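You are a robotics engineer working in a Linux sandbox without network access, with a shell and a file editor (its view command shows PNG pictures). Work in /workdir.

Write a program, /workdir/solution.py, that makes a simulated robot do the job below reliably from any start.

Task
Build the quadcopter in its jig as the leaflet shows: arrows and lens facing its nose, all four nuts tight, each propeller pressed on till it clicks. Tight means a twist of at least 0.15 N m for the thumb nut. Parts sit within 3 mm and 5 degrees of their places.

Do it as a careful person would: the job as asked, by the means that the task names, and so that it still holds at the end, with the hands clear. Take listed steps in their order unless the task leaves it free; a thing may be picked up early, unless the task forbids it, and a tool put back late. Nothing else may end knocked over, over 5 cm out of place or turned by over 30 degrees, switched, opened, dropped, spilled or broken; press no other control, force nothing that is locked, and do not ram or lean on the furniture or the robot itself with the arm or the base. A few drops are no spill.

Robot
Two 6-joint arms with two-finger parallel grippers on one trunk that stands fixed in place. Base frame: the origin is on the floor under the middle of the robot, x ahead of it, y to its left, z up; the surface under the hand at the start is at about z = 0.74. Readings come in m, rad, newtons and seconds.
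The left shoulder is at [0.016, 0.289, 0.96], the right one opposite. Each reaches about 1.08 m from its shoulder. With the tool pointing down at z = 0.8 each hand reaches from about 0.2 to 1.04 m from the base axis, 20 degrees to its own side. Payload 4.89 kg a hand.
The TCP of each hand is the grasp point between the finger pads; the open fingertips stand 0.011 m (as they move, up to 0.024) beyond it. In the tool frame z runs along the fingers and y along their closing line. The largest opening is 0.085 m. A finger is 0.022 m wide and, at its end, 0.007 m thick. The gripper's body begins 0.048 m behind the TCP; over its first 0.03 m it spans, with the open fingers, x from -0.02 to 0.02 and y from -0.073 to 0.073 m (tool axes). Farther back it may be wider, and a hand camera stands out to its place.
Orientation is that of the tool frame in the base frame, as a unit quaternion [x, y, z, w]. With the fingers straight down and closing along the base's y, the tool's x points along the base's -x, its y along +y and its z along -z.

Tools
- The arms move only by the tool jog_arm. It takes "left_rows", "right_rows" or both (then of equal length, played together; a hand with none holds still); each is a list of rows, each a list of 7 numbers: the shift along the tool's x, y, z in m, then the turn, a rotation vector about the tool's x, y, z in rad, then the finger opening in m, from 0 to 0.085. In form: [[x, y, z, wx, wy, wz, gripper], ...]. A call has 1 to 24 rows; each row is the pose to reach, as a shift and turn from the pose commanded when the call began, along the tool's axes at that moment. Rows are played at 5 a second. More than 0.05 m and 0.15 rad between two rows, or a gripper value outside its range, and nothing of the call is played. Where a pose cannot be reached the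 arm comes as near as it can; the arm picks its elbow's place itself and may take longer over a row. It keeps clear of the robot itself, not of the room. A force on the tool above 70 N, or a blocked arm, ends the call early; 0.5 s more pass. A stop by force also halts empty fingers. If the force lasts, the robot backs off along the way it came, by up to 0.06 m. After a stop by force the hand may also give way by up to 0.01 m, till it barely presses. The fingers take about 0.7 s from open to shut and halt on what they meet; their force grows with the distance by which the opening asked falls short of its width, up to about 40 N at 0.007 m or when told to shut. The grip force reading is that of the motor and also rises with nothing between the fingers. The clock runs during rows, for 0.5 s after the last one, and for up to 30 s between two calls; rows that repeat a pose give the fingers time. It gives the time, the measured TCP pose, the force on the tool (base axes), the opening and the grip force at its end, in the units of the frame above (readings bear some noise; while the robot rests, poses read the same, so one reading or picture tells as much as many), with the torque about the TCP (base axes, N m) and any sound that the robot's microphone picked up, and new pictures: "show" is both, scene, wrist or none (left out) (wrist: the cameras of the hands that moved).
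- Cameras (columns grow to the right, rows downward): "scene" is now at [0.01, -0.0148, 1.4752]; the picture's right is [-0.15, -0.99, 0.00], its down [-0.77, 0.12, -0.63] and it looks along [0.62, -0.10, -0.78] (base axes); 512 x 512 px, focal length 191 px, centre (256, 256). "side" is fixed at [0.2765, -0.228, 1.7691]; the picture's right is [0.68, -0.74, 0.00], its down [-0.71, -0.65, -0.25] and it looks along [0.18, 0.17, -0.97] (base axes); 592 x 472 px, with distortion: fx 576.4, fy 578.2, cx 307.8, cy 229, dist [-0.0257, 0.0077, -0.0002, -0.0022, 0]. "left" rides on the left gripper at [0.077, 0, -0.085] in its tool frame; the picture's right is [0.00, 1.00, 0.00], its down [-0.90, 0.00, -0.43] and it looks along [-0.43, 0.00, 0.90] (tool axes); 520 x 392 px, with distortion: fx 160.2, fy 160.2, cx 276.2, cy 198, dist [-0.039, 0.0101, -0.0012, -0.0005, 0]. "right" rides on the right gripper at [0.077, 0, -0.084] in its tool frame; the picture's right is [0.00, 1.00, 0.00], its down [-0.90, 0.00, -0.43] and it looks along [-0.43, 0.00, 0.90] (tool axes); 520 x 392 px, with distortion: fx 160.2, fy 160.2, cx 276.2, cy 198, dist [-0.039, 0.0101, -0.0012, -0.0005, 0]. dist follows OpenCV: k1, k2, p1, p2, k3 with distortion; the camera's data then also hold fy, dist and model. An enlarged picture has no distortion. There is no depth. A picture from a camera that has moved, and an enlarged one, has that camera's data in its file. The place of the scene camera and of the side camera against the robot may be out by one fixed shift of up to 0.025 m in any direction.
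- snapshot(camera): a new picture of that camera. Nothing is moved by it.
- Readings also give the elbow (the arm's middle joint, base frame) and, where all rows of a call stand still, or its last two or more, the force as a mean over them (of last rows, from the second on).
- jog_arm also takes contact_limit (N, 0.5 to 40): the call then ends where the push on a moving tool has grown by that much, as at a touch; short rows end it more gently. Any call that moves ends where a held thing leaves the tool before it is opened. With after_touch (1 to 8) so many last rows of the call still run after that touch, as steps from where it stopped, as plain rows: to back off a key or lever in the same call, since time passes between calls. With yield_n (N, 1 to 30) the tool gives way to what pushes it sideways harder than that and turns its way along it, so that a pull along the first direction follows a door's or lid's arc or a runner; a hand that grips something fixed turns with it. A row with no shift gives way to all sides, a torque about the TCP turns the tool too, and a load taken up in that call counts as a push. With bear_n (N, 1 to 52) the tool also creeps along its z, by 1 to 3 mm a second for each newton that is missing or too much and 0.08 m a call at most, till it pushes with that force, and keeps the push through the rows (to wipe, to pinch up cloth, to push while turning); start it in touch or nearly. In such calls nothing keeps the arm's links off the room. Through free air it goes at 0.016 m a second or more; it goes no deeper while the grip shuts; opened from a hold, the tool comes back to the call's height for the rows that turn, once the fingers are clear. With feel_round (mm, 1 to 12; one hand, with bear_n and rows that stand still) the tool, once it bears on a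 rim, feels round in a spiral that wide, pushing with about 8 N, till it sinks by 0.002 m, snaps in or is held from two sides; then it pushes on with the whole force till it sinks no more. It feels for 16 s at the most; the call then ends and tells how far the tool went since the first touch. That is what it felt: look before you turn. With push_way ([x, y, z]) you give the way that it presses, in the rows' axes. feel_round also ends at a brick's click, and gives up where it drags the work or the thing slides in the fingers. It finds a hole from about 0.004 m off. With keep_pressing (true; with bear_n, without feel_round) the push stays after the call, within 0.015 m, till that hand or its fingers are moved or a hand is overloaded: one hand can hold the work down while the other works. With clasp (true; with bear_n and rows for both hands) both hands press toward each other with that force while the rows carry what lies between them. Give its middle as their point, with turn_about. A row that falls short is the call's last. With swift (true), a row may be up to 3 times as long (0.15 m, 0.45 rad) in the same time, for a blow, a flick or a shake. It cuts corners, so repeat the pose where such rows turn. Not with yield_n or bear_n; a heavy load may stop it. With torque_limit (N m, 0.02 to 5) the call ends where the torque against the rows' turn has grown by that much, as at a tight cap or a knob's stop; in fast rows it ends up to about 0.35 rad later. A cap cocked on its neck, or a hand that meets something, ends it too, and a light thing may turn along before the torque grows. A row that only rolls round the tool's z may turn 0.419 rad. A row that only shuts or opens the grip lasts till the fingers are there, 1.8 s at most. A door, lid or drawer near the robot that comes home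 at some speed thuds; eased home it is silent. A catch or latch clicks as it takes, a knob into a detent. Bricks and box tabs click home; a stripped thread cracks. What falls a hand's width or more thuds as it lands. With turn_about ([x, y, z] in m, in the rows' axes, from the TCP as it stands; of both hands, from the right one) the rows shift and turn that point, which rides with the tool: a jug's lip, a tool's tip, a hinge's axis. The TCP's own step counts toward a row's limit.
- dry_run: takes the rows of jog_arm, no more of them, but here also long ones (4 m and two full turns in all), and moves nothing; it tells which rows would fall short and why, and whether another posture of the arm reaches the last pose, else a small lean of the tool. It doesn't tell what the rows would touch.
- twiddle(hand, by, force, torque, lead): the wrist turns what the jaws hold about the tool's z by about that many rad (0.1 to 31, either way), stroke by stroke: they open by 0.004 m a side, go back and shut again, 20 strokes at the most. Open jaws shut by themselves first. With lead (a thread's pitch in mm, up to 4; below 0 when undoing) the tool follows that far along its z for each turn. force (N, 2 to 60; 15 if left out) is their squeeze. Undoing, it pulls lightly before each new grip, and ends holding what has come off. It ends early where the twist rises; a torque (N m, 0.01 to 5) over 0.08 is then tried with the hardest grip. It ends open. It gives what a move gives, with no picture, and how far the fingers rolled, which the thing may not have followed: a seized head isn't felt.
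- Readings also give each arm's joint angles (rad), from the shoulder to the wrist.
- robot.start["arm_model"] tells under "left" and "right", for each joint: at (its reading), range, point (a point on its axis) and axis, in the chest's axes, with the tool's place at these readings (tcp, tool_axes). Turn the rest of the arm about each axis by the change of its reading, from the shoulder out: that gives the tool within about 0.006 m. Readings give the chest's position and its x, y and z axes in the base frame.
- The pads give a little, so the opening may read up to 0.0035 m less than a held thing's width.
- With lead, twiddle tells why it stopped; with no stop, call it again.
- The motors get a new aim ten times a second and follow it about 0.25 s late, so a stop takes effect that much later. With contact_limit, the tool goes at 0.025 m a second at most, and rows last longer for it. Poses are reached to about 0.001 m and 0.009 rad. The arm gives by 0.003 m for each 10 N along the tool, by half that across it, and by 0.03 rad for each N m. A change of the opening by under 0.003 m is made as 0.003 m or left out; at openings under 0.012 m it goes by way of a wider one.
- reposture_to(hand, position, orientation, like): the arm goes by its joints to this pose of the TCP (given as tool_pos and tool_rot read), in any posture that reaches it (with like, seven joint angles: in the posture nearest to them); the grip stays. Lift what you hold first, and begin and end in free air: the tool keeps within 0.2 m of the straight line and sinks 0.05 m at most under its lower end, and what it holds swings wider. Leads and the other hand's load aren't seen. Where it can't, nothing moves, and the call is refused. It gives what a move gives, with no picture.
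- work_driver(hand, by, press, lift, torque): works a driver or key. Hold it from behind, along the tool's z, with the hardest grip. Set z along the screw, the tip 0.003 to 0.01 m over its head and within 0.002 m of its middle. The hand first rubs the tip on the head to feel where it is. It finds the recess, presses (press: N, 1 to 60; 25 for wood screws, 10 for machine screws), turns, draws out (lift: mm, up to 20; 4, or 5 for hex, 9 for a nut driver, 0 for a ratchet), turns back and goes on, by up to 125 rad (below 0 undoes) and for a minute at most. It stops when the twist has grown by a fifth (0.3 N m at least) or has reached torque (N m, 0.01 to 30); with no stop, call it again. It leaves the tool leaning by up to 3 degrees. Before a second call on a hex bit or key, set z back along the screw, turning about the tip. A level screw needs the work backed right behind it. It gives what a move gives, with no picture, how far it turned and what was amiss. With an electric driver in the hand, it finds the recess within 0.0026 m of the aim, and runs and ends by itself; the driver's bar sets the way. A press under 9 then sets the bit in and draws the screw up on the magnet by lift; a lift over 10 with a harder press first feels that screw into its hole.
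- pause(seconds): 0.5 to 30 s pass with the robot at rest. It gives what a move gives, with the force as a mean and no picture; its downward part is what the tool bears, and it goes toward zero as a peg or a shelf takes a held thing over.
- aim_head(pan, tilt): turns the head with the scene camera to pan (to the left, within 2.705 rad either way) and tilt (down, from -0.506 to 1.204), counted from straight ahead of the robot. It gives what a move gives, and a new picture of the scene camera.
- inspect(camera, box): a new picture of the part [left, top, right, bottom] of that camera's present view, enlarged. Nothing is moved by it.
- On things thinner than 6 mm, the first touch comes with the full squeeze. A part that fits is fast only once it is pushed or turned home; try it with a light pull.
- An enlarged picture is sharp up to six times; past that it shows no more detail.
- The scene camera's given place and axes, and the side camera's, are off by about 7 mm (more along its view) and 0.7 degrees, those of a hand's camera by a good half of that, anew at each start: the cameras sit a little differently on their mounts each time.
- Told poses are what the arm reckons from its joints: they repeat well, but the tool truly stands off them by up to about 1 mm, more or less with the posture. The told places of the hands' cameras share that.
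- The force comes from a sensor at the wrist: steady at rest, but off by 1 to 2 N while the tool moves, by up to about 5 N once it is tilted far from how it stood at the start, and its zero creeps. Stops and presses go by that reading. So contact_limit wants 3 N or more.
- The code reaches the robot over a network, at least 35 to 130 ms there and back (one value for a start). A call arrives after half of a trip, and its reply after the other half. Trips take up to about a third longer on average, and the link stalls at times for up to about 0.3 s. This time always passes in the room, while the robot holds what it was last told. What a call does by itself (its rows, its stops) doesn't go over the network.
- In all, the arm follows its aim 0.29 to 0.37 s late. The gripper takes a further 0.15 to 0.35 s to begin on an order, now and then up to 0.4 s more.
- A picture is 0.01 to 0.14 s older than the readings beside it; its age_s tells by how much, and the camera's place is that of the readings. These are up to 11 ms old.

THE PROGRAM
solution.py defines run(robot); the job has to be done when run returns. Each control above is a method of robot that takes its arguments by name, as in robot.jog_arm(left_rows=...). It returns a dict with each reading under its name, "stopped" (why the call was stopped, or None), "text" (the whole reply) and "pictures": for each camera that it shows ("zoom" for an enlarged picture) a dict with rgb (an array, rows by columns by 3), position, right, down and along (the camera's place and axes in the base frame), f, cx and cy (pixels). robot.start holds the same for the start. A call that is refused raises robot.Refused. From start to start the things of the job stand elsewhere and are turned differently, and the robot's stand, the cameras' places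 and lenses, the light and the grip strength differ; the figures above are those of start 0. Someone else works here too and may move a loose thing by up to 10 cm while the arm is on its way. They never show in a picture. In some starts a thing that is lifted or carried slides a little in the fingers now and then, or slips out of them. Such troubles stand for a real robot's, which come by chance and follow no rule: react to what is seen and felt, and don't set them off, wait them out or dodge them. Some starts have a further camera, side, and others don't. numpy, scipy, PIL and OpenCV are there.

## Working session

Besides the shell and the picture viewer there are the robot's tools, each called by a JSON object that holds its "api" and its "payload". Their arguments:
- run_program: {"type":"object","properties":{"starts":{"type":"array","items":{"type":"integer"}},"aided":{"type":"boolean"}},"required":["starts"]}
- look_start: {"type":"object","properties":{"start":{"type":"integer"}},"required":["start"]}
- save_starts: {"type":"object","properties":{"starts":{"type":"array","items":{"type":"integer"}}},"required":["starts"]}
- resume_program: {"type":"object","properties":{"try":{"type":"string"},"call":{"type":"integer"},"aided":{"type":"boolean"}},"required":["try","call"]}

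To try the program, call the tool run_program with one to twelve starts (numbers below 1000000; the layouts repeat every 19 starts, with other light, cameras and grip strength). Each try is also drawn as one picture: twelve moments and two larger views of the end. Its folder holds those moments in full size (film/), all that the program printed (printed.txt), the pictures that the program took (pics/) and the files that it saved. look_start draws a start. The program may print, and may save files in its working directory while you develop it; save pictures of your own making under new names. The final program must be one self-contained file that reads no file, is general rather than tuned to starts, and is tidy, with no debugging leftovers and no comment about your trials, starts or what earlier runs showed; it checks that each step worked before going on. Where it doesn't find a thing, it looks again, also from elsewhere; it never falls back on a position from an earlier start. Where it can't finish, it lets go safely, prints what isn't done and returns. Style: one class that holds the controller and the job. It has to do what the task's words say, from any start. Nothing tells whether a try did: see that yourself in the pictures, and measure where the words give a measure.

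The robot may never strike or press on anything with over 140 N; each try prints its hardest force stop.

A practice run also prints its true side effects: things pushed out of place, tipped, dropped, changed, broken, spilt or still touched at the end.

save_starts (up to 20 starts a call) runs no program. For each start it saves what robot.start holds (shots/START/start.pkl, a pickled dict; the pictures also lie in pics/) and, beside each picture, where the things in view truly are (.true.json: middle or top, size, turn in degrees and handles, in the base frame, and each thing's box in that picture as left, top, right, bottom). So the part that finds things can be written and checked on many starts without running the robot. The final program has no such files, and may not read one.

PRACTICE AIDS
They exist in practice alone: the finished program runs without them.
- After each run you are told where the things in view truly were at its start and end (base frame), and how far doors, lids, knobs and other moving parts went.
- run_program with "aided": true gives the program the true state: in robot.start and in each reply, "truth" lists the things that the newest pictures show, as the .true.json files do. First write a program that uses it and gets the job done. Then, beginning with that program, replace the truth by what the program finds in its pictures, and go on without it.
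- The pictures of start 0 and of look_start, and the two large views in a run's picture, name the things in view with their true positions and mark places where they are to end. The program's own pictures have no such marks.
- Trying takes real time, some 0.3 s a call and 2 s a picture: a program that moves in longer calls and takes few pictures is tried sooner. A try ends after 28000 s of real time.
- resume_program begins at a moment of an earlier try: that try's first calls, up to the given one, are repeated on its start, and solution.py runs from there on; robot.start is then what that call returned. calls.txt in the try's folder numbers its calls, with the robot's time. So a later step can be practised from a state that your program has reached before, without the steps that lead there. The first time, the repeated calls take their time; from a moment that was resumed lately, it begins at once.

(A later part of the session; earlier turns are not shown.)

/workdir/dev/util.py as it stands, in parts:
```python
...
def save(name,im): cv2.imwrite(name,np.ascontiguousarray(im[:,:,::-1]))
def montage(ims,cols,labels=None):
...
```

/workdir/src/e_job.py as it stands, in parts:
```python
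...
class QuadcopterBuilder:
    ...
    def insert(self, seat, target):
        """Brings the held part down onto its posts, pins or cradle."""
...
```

```bash
cd /workdir; cat dev/sec.sh dev/rv.py dev/lib.py dev/tw_short.py build.sh
```

```text
#!/bin/bash
# sec.sh RUN 'from-regex' [nlines] [cut]
awk -v pat="$2" 'f||$0~pat{f=1;print}' /workdir/runs/$1/log.txt | grep -v "settle miss\|^  File\|^    [a-z]\|^ *[~^]" | head -${3:-40} | cut -c1-${4:-230}
"""views of a run: V=load('011_start0'); V[n] -> View, with .tool .frame"""
from lib import *
from util import load_pic
def load(run):
    d=f'/workdir/runs/{run}';meta=pickle.load(open(d+'/views.pkl','rb'));pics=sorted(glob.glob(d+'/pics/*_zoom.json'),key=lambda f:int(f.split('/')[-1].split('_')[0]))
    assert len(meta)==len(pics),(len(meta),len(pics))
    class V(dict):
        def __missing__(s,n):
            m,f=[(m,f) for m,f in zip(meta,pics) if m['n']==n][0]
            v=View(load_pic(f[:-5]),Pose(*m['mount']),m['cast']);v.tool=Pose(*m['tool']);v.frame=m['frame'] and Pose(*m['frame']);v.width=m['width'];v.hand=m['hand']
            fingers=hand_model(round(v.width/MM));v.blockers=[(fingers,v.tool)];v.behind_hand=v.silhouette(fingers.solids,v.tool,MM)
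            return v
    return V()
def pt(p,f):
    q=f.inv()@p.pose
    return '%s %s tilt %.1f yaw %.1f c%.2f s%.2f l%.2f'%(p.kind.name,q.p*1e3,np.degrees(angle_between(q.R[:,2],Z)),np.degrees(q.yaw),p.colour,p.support,p.lead)
import sys,time,glob;sys.path.insert(0,'/workdir/dev')
import pickle,numpy as np,cv2
from util import save,montage
for _f in sorted(glob.glob('/workdir/src/*.py')): exec(compile(open(_f).read(),_f,'exec'))
np.set_printoptions(linewidth=200,precision=2,suppress=True)
import ds
PAL=np.array([(90,140,170),(200,170,120),(128,128,128),(255,0,0),(255,128,0),(255,255,0),(128,255,0),(0,120,40),(0,0,255),(255,255,255),(0,0,0),(255,0,255)],np.uint8)
def dsload(s):
    D=ds.load(s,globals());D['cast']={}
    for h in('left','right'):
        e=[e for e in D['log'] if e['tag']=='jig' and e['hand']==h][0]
        D['cast'][h]=np.median(chroma(e['pic']['rgb']).reshape(-1,2),0)-MAT_CHROMA
    D['view']=lambda e:View(e['pic'],D['mount'][e['hand']],D['cast'][e['hand']])
    return D
def overlay(v,items,gam=.8,flip=True):
    im=(255*(v.rgb/255.)**gam).astype(np.uint8).copy()
    for model,pose in items:
        idx=model.visible(pose.inv()(v.camera.p))
        for p in np.clip(v.pixels(pose(model.points[idx])),-999,999): cv2.circle(im,(int(round(p[0]*16)),int(round(p[1]*16))),14,(255,0,255),-1,cv2.LINE_AA,4)
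    return im[::-1,::-1].copy() if flip else im
def small(im,k): return cv2.resize(im,None,fx=k,fy=k,interpolation=cv2.INTER_AREA)
def TWEAK(B):
    """only some seats are filled"""
    keep=[0,4,6,16]
    todo=[B.seats[k] for k in keep]
    def build():
        try:
            B.set_up()
            for seat in todo: B.retry(lambda: B.advance(seat), 3, lambda: seat.pose)
        except Setback as e: print('Stopped',e)
        B.finish()
    B.build=build
#!/bin/bash
# ./build.sh [final | tweak-file]
cd /workdir
python - "$@" <<'P'
import sys,glob
s='\n\n\n'.join(open(f).read().strip('\n') for f in sorted(glob.glob('src/*.py')))+'\n'
if sys.argv[1:]!=['final']:
    s+=open('dev/trace.py').read()+''.join(open(f).read() for f in sys.argv[1:])
open('solution.py','w').write(s);compile(s,'solution.py','exec');print(len(s.split('\n')),'lines')
P
```

```bash
cd /workdir && grep -h "out of reach" runs/011_start*/log.txt | head -3 | cut -c1-420; echo; dev/sec.sh 011_start40 '== front left propeller' 32 260; echo; grep -h "inhand" runs/011_start40/log.txt | cut -c13-140 | head -30
```

```text
1220.0 c492     # jog_arm {} left hand out of reach, approached as far as the arm can: row 20 (row 20: the arm would meet the robot's body; short by 0.007 m and 0.0 rad) tip z 6.9 F[1.5 0.8 2.1] w60.1 g0
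1225.1 c496     # jog_arm {'contact_limit': 6} left hand out of reach, approached as far as the arm can: row 2 (row 2: the arm would meet the robot's body; short by 0.007 m and 0.0 rad) tip z 5.5 F[1.3 1.  1.8] w28.0 g0
1226.0 c497     # jog_arm {} left hand out of reach, approached as far as the arm can: row 1 (row 1: the arm would meet the robot's body; short by 0.007 m and 0.0 rad) tip z 5.5 F[1.1 1.  1.7] w28.0 g0

1399.3 c517  == front left propeller
1399.3 c517    chose right green propeller [-37.1 -255.7 -4.0] tilt 0.0 yaw 90.4 c0.99 s0.48 l0.56
1406.7 c520    reloc 1 green propeller [-37.5 -256.0 -4.5] tilt 0.1 yaw 90.3 c0.98 s0.36 l0.51
1406.7 c522    plan cost 2.7 fit w15 open 24 tilt 0 head 1.57 tip [0. 0. 2.] -> [91.8 91.9 25.6] tilt 0.0 yaw 45.0 tilt 0 head 0.78
1409.2 c524    reloc 2 green propeller [-37.4 -256.1 -5.2] tilt 0.1 yaw -89.7 c0.98 s0.38 l0.41
1409.2 c525    plan cost 2.7 fit w15 open 24 tilt 0 head 1.57 tip [0. 0. 2.] -> [91.8 91.9 25.6] tilt 0.0 yaw -135.0 tilt 0 head 0.78
1422.4 c533    taken F[ 0.2 -0.6 -0.4] w14.8 g31
1425.8 c535    inhand d [ 0.6 -0.2  0. ] [-0.  -0.9 -0.1] frame d [-0.5  0.2 -0. ] sup 0.25 own c0.90 s0.43
1425.8 c535    shaft d [-1.7  1.6  0. ]
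1431.8 c539     # jog_arm {'contact_limit': 7} stopped in row 9 (right hand): touch tip z 33.9 F[ 0.5 -0.4  0.2] w14.8 g30
1431.8 c539    lowered to 31.4 (rest 30.6) F[ 0.5 -0.4  0.2] w14.8 g30
1442.4 c546     # jog_arm {'contact_limit': 5} stopped in row 8 (right hand): touch tip z 43.7 F[ 0.2 -0.6  0.8] w0.0 g31
1444.3 c547     # jog_arm {'bear_n': 15}  tip z 42.8 F[-0.4 -0.4 14.1] w0.0 g30
1446.3 c548     # jog_arm {'bear_n': 25} heard: snap tip z 42.1 F[-3.3 -3.  25.4] w0.0 g30
1447.6 c549  !! SETBACK in play : the arm fell short
1447.6 c549  RECOVER; last located green propeller [-37.4 -256.1 -5.2] tilt 0.1 yaw -89.7 c0.98 s0.38 l0.41
1452.0 c553    identify [86.  84.8 -5.5] green propeller [94.3 94.1 -4.6] tilt 0.1 yaw 43.5 c0.73 s0.31 l0.20
1452.0 c553  == front left propeller
1452.0 c553    chose right green propeller [-77.8 -256.0 -4.6] tilt 0.1 yaw 90.3 c0.99 s0.48 l0.55
1456.5 c555    reloc 1 green propeller [-77.4 -256.0 -4.7] tilt 0.1 yaw 90.3 c0.98 s0.36 l0.59
1456.5 c557    plan cost 2.7 fit w15 open 24 tilt 0 head 1.57 tip [0. 0. 2.] -> [91.8 91.9 25.6] tilt 0.0 yaw 45.0 tilt 0 head 0.78
1459.0 c559    reloc 2 green propeller [-77.5 -256.0 -5.1] tilt 0.1 yaw 90.3 c0.98 s0.38 l0.40
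1459.0 c560    plan cost 2.7 fit w15 open 24 tilt 0 head 1.57 tip [0. 0. 2.] -> [91.8 91.9 25.6] tilt 0.0 yaw 45.0 tilt 0 head 0.78
1470.8 c566    taken F[ 0.3 -0.4 -0.6] w14.8 g29
1474.1 c568    inhand d [-0.5 -0.1  0. ] [ 0.  -0.8 -0.1] frame d [-0.2  0.4 -0. ] sup 0.29 own c0.91 s0.43
1474.1 c568    shaft d [-1.5  1.8  0. ]
1477.0 c570     # jog_arm {'contact_limit': 7} stopped in row 4 (right hand): touch tip z 44.4 F[ 0.1 -0.6  0.4] w14.8 g30
1477.0 c570    lowered to 42.1 (rest 30.6) F[ 0.1 -0.6  0.4] w14.8 g30
1494.3 c571     # jog_arm {'bear_n': 9, 'feel_round': 2} the right tool went since the first touch: [-0.0003, -0.0003, -0.0005] tip z 43.9 F[ 5.1 -3.   8.5] w14.8 g29
1495.5 c572     # jog_arm {'contact_limit': 7} stopped in row 3 (right hand): touch tip z 43.9 F[ 1.  -0.3  0.7] w15.1 g29
1495.5 c572    lowered to 41.6 (rest 30.6) F[ 1.  -0.3  0.7] w15.1 g29
1496.8 c574    inhand d [-0.3  0.3 -0. ] [ 0.  -3.9  0.6] frame d [-0.3  0.4 -0. ] sup 0.30 own c0.75 s0.44

   inhand d [-0.1  0.8 -0. ] [-0.  -0.4  0.2] frame d [-0. -0. -0.] sup 0.95 own c0.92 s0.82
   inhand d [-0.7  0.2 -0. ] [ 0.   0.1 -0.3] frame d [0. 0. 0.] sup 0.00 own c0.91 s0.82
   inhand d [-0.2 -0.3  0. ] [-0.  -0.2 -0.1] frame d [-0.3  0.1 -0. ] sup 0.38 own c0.74 s0.44
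   inhand d [-0.2  0.4  0. ] [-0.  -0.   0.2] frame d [ 0.4  0.2 -0. ] sup 0.37 own c0.72 s0.44
   inhand d [-0.1 -0.  -0. ] [ 0.  0. -0.] frame d [-0.2 -0.8 -0. ] sup 0.28 own c0.82 s0.41
   inhand d [-0.8  0.6 -0. ] [ 0.   0.1 -0.2] frame d [-0.7 -0.  -0. ] sup 0.21 own c0.83 s0.37
   inhand d [-0.2 -0.4 -0. ] [ 0.  -0.6  0.1] frame d [-0.3 -0.   0. ] sup 0.66 own c0.85 s0.70
   inhand d [ 1.2 -0.6 -0. ] [-0.  -0.2  0.1] frame d [ 0.1  0.1 -0. ] sup 0.54 own c0.86 s0.72
   inhand d [ 0.3 -0.1  0. ] [-0.  -1.2  1.3] frame d [ 0.2  0.3 -0. ] sup 0.51 own c1.39 s0.48
   inhand d [-1.7 -0.5  2.2] [ 0.   1.7 -0.1] frame d [-0.9 -0.  -0. ] sup 0.63 own c0.96 s0.63
   inhand d [-0.6  0.1 -0. ] [-0.  -0.2  0.1] frame d [-0.6 -0.  -0. ] sup 0.55 own c1.03 s0.55
   inhand d [-0.1 -1.1 -0. ] [ 0.   3.5 -0.2] frame d [-0.4 -0.4  0. ] sup 0.48 own c0.96 s0.56
   inhand d [-0.5  0.1  0. ] [ 0.  -1.1  0.1] frame d [-0.6  0.  -0. ] sup 0.51 own c1.02 s0.54
   inhand d [ 0.4  0.8 -0. ] [-0.   0.2  0.3] frame d [-0.4  0.2 -0. ] sup 0.24 own c0.70 s0.71
   inhand d [-1.   0.2 -0. ] [ 0.   0.7 -0.3] frame d [-0.6 -0.   0. ] sup 0.27 own c0.88 s0.86
   inhand d [0.2 0.4 0. ] [-0.   1.9 -0.1] frame d [-0.3 -0.3  0. ] sup 0.25 own c0.90 s0.87
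   inhand d [-0.4  0.4 -0. ] [ 0.   0.6 -0.3] frame d [-0.3 -0.4 -0. ] sup 0.31 own c0.92 s0.84
   inhand d [-1.3 -0.2 -0. ] [ 0.  -0.3 -0.3] frame d [-0.6 -0.5 -0. ] sup 0.36 own c0.92 s0.73
   inhand d [ 0.6 -0.2  0. ] [-0.  -0.9 -0.1] frame d [-0.5  0.2 -0. ] sup 0.25 own c0.90 s0.43
   inhand d [-0.5 -0.1  0. ] [ 0.  -0.8 -0.1] frame d [-0.2  0.4 -0. ] sup 0.29 own c0.91 s0.43
   inhand d [-0.3  0.3 -0. ] [ 0.  -3.9  0.6] frame d [-0.3  0.4 -0. ] sup 0.30 own c0.75 s0.44
   inhand d [-0.9 -0.1 -0. ] [ 0.  -2.7  0.7] frame d [ 0.1 -0.   0. ] sup 0.34 own c0.92 s0.47
```

```bash
cd /workdir && ls runs/011_start40 | head -20 | tr '\n' ' '; sed -n '546,552p' runs/011_start40/calls.txt | cut -c1-300; dev/sec.sh 011_start38 '== front left propeller' 22 220 | tail -12; dev/sec.sh 011_start40 '== front left nut' 24 250
```

```text
calls.txt film film.png log.txt map0078.png pics printed.txt s0022_id.jpg s0023_id.jpg s0024_id.jpg s0025_id.jpg s0026_id.jpg s0027_id.jpg s0028_id.jpg s0029_id.jpg s0032_id.jpg s0033_id.jpg s0034_id.jpg s0035_id.jpg s0058_id.jpg 546 1442.4 s jog_arm
547 1444.3 s jog_arm
548 1446.3 s jog_arm
549 1447.6 s jog_arm
550 1449.6 s jog_arm
551 1452.0 s jog_arm
552 1452.1 s inspect
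1433.0 c519     # jog_arm {'contact_limit': 5} stopped in row 8 (right hand): touch tip z 43.6 F[0.3 0.  2. ] w0.0 g24
1434.9 c520     # jog_arm {'bear_n': 15}  tip z 42.8 F[-3.5 -1.9 16.1] w0.0 g22
1436.9 c521     # jog_arm {'bear_n': 25} heard: snap tip z 42.2 F[-6.4 -3.3 25.6] w0.0 g22
1439.9 c524    examine green propeller [91.7 92.2 25.6] tilt 0.0 yaw 44.9 c0.97 s0.43 l1.00 d [-0.2  0.4 -0. ]
1439.9 c524  == front right propeller
1439.9 c524    chose right orange propeller [1.1 -254.8 -2.6] tilt 0.0 yaw -90.3 c0.98 s0.46 l0.60
1445.2 c526    reloc 1 orange propeller [3.3 -256.4 -2.7] tilt 0.0 yaw -90.3 c0.82 s0.36 l0.49
1445.2 c528    plan cost 2.4 fit w15 open 24 tilt 0 head -1.58 tip [0. 0. 2.] -> [91.8 -91.8 25.6] tilt 0.0 yaw -45.0 tilt 0 head -0.79
1447.3 c530    reloc 2 orange propeller [3.2 -256.2 -4.0] tilt 0.0 yaw -90.2 c0.89 s0.37 l0.44
1447.3 c531    plan cost 2.4 fit w15 open 24 tilt 0 head -1.58 tip [0. 0. 2.] -> [91.8 -91.8 25.6] tilt 0.0 yaw -45.0 tilt 0 head -0.79
1459.3 c538    taken F[0.1 0.1 0.4] w14.8 g20
1462.3 c540    inhand d [ 0.2 -0.1  0. ] [-0.   0.8  0.1] frame d [0.4 0.1 0. ] sup 0.22 own c0.97 s0.35
 632.5 c418  == front left nut
 632.5 c418    chose right thumb nut [-47.9 -134.8 -14.2] tilt 0.2 yaw -45.2 c0.64 s0.56 l0.21
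 635.2 c420    reloc 1 thumb nut [-48.1 -135.4 -14.7] tilt 0.1 yaw 0.1 c0.77 s0.90 l0.38
 635.2 c422    plan cost 0.5 fit w19 open 28 tilt 0 head 0.00 tip [0.  0.  4.5] -> [27.0 27.0 34.0] tilt 0.0 yaw 15.0 tilt 0 head 0.26
 638.1 c424    reloc 2 thumb nut [-48.0 -135.5 -13.5] tilt 0.1 yaw 0.1 c0.89 s0.78 l0.23
 638.1 c425    plan cost 0.5 fit w19 open 28 tilt 0 head -0.00 tip [0.  0.  4.5] -> [27.0 27.0 34.0] tilt 0.0 yaw 15.0 tilt 0 head 0.26
 651.6 c433    taken F[ 0.8 -0.8  0. ] w19.9 g31
 654.0 c435    inhand d [-1.   0.2 -0. ] [ 0.   0.7 -0.3] frame d [-0.6 -0.   0. ] sup 0.27 own c0.88 s0.86
 660.6 c440    lowered to 37.5 (rest 38.2) F[ 1.1 -1.4  3.9] w19.6 g31
 724.2 c441     # twiddle {'by': 31, 'force': 20, 'torque': 0.24, 'lead': 0.8} fingers rolled: 17.977|strokes: 7 tip z 42.1 F[ 0.5  0.  -0.2] w30.5 g0
 786.4 c442     # twiddle {'by': 31, 'force': 20, 'torque': 0.24, 'lead': 0.8} fingers rolled: 15.708|strokes: 6 tip z 41.4 F[ 0.  -0.9  0.1] w29.7 g0
 821.9 c443     # twiddle {'by': 31, 'force': 20, 'torque': 0.24, 'lead': 0.8} fingers rolled: 4.416|strokes: 4|stopped: the twist at the wrist rose to the torque asked for tip z 41.9 F[ 0.3 -0.4 -0.3] w29.7 g0
 823.6 c445    examine thumb nut [26.7 26.6 34.0] tilt 0.0 yaw 14.1 c0.90 s0.68 l1.00 d [-0.3 -0.4  0. ]
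 823.6 c445  == front right nut
 823.6 c445    chose right thumb nut [-170.8 -120.2 -26.7] tilt 0.1 yaw 0.1 c0.86 s0.64 l0.21
 826.8 c447    reloc 1 thumb nut [-171.1 -120.3 -27.4] tilt 0.1 yaw 0.1 c0.71 s0.86 l0.32
 826.8 c449    plan cost 0.9 fit w19 open 28 tilt 0 head 0.00 tip [0.  0.  4.5] -> [27.0 -27.0 34.0] tilt 0.0 yaw -0.0 tilt 0 head -0.00
 829.6 c451    reloc 2 thumb nut [-171.0 -120.3 -27.1] tilt 0.1 yaw 0.1 c0.81 s0.78 l0.20
 829.6 c452    plan cost 0.9 fit w19 open 28 tilt 0 head 0.00 tip [0.  0.  4.5] -> [27.0 -27.0 34.0] tilt 0.0 yaw -0.0 tilt 0 head -0.00
 841.6 c458    taken F[ 0.3 -0.1 -0.3] w19.3 g31
 844.2 c460    inhand d [0.2 0.4 0. ] [-0.   1.9 -0.1] frame d [-0.3 -0.3  0. ] sup 0.25 own c0.90 s0.87
 849.7 c464     # jog_arm {'contact_limit': 7} stopped in row 8 (right hand): touch tip z 42.9 F[ 0.5 -0.8  1. ] w19.3 g32
 849.7 c464    lowered to 38.7 (rest 38.2) F[ 0.5 -0.8  1. ] w19.3 g32
 913.1 c465     # twiddle {'by': 31, 'force': 20, 'torque': 0.24, 'lead': 0.8} fingers rolled: 17.802|strokes: 7 tip z 39.7 F[ 0.5 -0.5 -0.2] w29.7 g0
```

```bash
cd /workdir && for s in 38 40 43; do echo $s; grep -h "examine motor\|shaft d\|examine .*propel" runs/011_start$s/log.txt | cut -c8-140 | head -12; done; ls runs/011_start38 | grep -v "^s0" ; ls runs/011_start38 | grep "prop" | tail -8
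```

```text
38
c135    examine motor arm [26.5 26.3 -0.0] tilt 0.0 yaw 45.3 c0.86 s0.47 l1.00 d [-0.5 -0.7 -0. ]
c159    examine motor arm [26.4 -27.7 -0.0] tilt 0.0 yaw -45.0 c0.87 s0.47 l1.00 d [-0.6 -0.7 -0. ]
c185    examine motor arm [-26.1 -26.9 -0.0] tilt 0.0 yaw -135.3 c0.87 s0.49 l1.00 d [ 0.9  0.  -0. ]
c209    examine motor arm [-27.6 26.8 -0.0] tilt 0.0 yaw 134.8 c0.96 s0.52 l1.00 d [-0.6 -0.2 -0. ]
c512    shaft d [-0.3  0.2  0. ]
c524    examine green propeller [91.7 92.2 25.6] tilt 0.0 yaw 44.9 c0.97 s0.43 l1.00 d [-0.2  0.4 -0. ]
c540    shaft d [0. 0. 0.]
c557    examine orange propeller [90.7 -93.2 27.1] tilt 0.9 yaw -44.4 c0.91 s0.42 l1.00 d [-1.1 -1.4  1.5]
40
c141    examine motor arm [26.9 26.9 -0.0] tilt 0.0 yaw 45.1 c0.88 s0.40 l1.00 d [-0.1 -0.1 -0. ]
c167    examine motor arm [26.6 -27.0 -0.0] tilt 0.0 yaw -44.9 c0.90 s0.42 l1.00 d [-0.4  0.   0. ]
c191    examine motor arm [-27.0 -27.1 0.0] tilt 0.0 yaw -135.2 c0.94 s0.48 l1.00 d [ 0.  -0.1  0. ]
c216    examine motor arm [-27.6 27.0 -0.0] tilt 0.0 yaw 134.5 c0.97 s0.42 l1.00 d [-0.6 -0.  -0. ]
c535    shaft d [-1.7  1.6  0. ]
c568    shaft d [-1.5  1.8  0. ]
c574    shaft d [-0.5 -0.1  0. ]
c581    shaft d [ 0.6 -0.8  0. ]
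43
c102    examine motor arm [26.7 26.0 0.0] tilt 0.0 yaw 45.3 c0.88 s0.50 l1.00 d [-0.3 -1.  -0. ]
c124    examine motor arm [27.1 -27.2 0.0] tilt 0.0 yaw -45.0 c0.88 s0.53 l1.00 d [ 0.1 -0.2  0. ]
c151    examine motor arm [-26.5 -27.5 0.0] tilt 0.0 yaw -135.2 c0.89 s0.53 l1.00 d [ 0.5 -0.5  0. ]
c179    examine motor arm [-27.4 26.3 0.0] tilt 0.0 yaw 134.7 c0.96 s0.55 l1.00 d [-0.4 -0.7 -0. ]
c531    shaft d [-1.1  0.3  0. ]
c544    examine green propeller [91.3 92.5 25.6] tilt 0.0 yaw 44.1 c0.97 s0.52 l1.00 d [-0.6  0.7 -0. ]
c560    shaft d [0.5 0.1 0. ]
c574    examine orange propeller [92.9 -91.8 25.6] tilt 0.0 yaw 135.1 c0.95 s0.48 l1.00 d [1.1 0.1 0. ]
c590    shaft d [-0.9  1.2  0. ]
c606    examine green propeller [-92.5 -90.4 27.4] tilt 0.0 yaw -135.0 c0.98 s0.47 l1.00 d [-0.7  1.5  1.8]
calls.txt
film
film.png
log.txt
map0071.png
pics
printed.txt
solution.py
views.pkl
s0498_loc_green_propeller.jpg
s0502_loc_green_propeller.jpg
s0512_held_green_propeller.jpg
s0524_seat_green_propeller.jpg
s0526_loc_orange_propeller.jpg
s0530_loc_orange_propeller.jpg
s0540_held_orange_propeller.jpg
s0557_seat_orange_propeller.jpg
```

```bash
cd /workdir && cat > /tmp/m.py <<'P'
import sys;sys.path.insert(0,'/workdir/dev')
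from util import *
import cv2
ims=[cv2.imread(f'/workdir/runs/{f}')[...,::-1] for f in sys.argv[2:]]
save(montage(ims,int(sys.argv[1])),'/workdir/view/m.png') 
P
grep -n "def " dev/util.py; grep -n -A8 "def save\|def montage" dev/util.py | head -30
```

```text
2:def load_pic(base):
7:def project(p,P):
16:def rect(p,x0,x1,y0,y1,z,res):
21:def save(name,im): cv2.imwrite(name,np.ascontiguousarray(im[:,:,::-1]))
22:def montage(ims,cols,labels=None):
31:def truth(s):
21:def save(name,im): cv2.imwrite(name,np.ascontiguousarray(im[:,:,::-1]))
22:def montage(ims,cols,labels=None):
23-    h=max(i.shape[0] for i in ims);w=max(i.shape[1] for i in ims)
24-    rows=(len(ims)+cols-1)//cols
25-    M=np.zeros((rows*h,cols*w,3),np.uint8)
26-    for k,i in enumerate(ims):
27-        r,c=divmod(k,cols);M[r*h:r*h+i.shape[0],c*w:c*w+i.shape[1]]=i
28-        if labels is not None:
29-            cv2.putText(M,str(labels[k]),(c*w+3,r*h+14),0,0.5,(0,0,0),3);cv2.putText(M,str(labels[k]),(c*w+3,r*h+14),0,0.5,(255,255,0),1)
30-    return M
```

```bash
cd /workdir && cat > dev/m.py <<'P'
"""m.py cols scale files... -> view/m.png"""
import sys;sys.path.insert(0,'/workdir/dev')
from util import *
import cv2,glob
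k=float(sys.argv[2]);fs=[g for f in sys.argv[3:] for g in sorted(glob.glob('/workdir/runs/'+f))]
ims=[cv2.resize(cv2.imread(f)[...,::-1],None,fx=k,fy=k,interpolation=cv2.INTER_AREA) for f in fs]
save('/workdir/view/m.png',montage(ims,int(sys.argv[1]),[f.split('/')[-1][:22] for f in fs]));print(len(fs))
P
python dev/m.py 3 0.85 011_start38/s0540* 011_start38/s0557* 011_start40/s0535* 
```

```text
4
```

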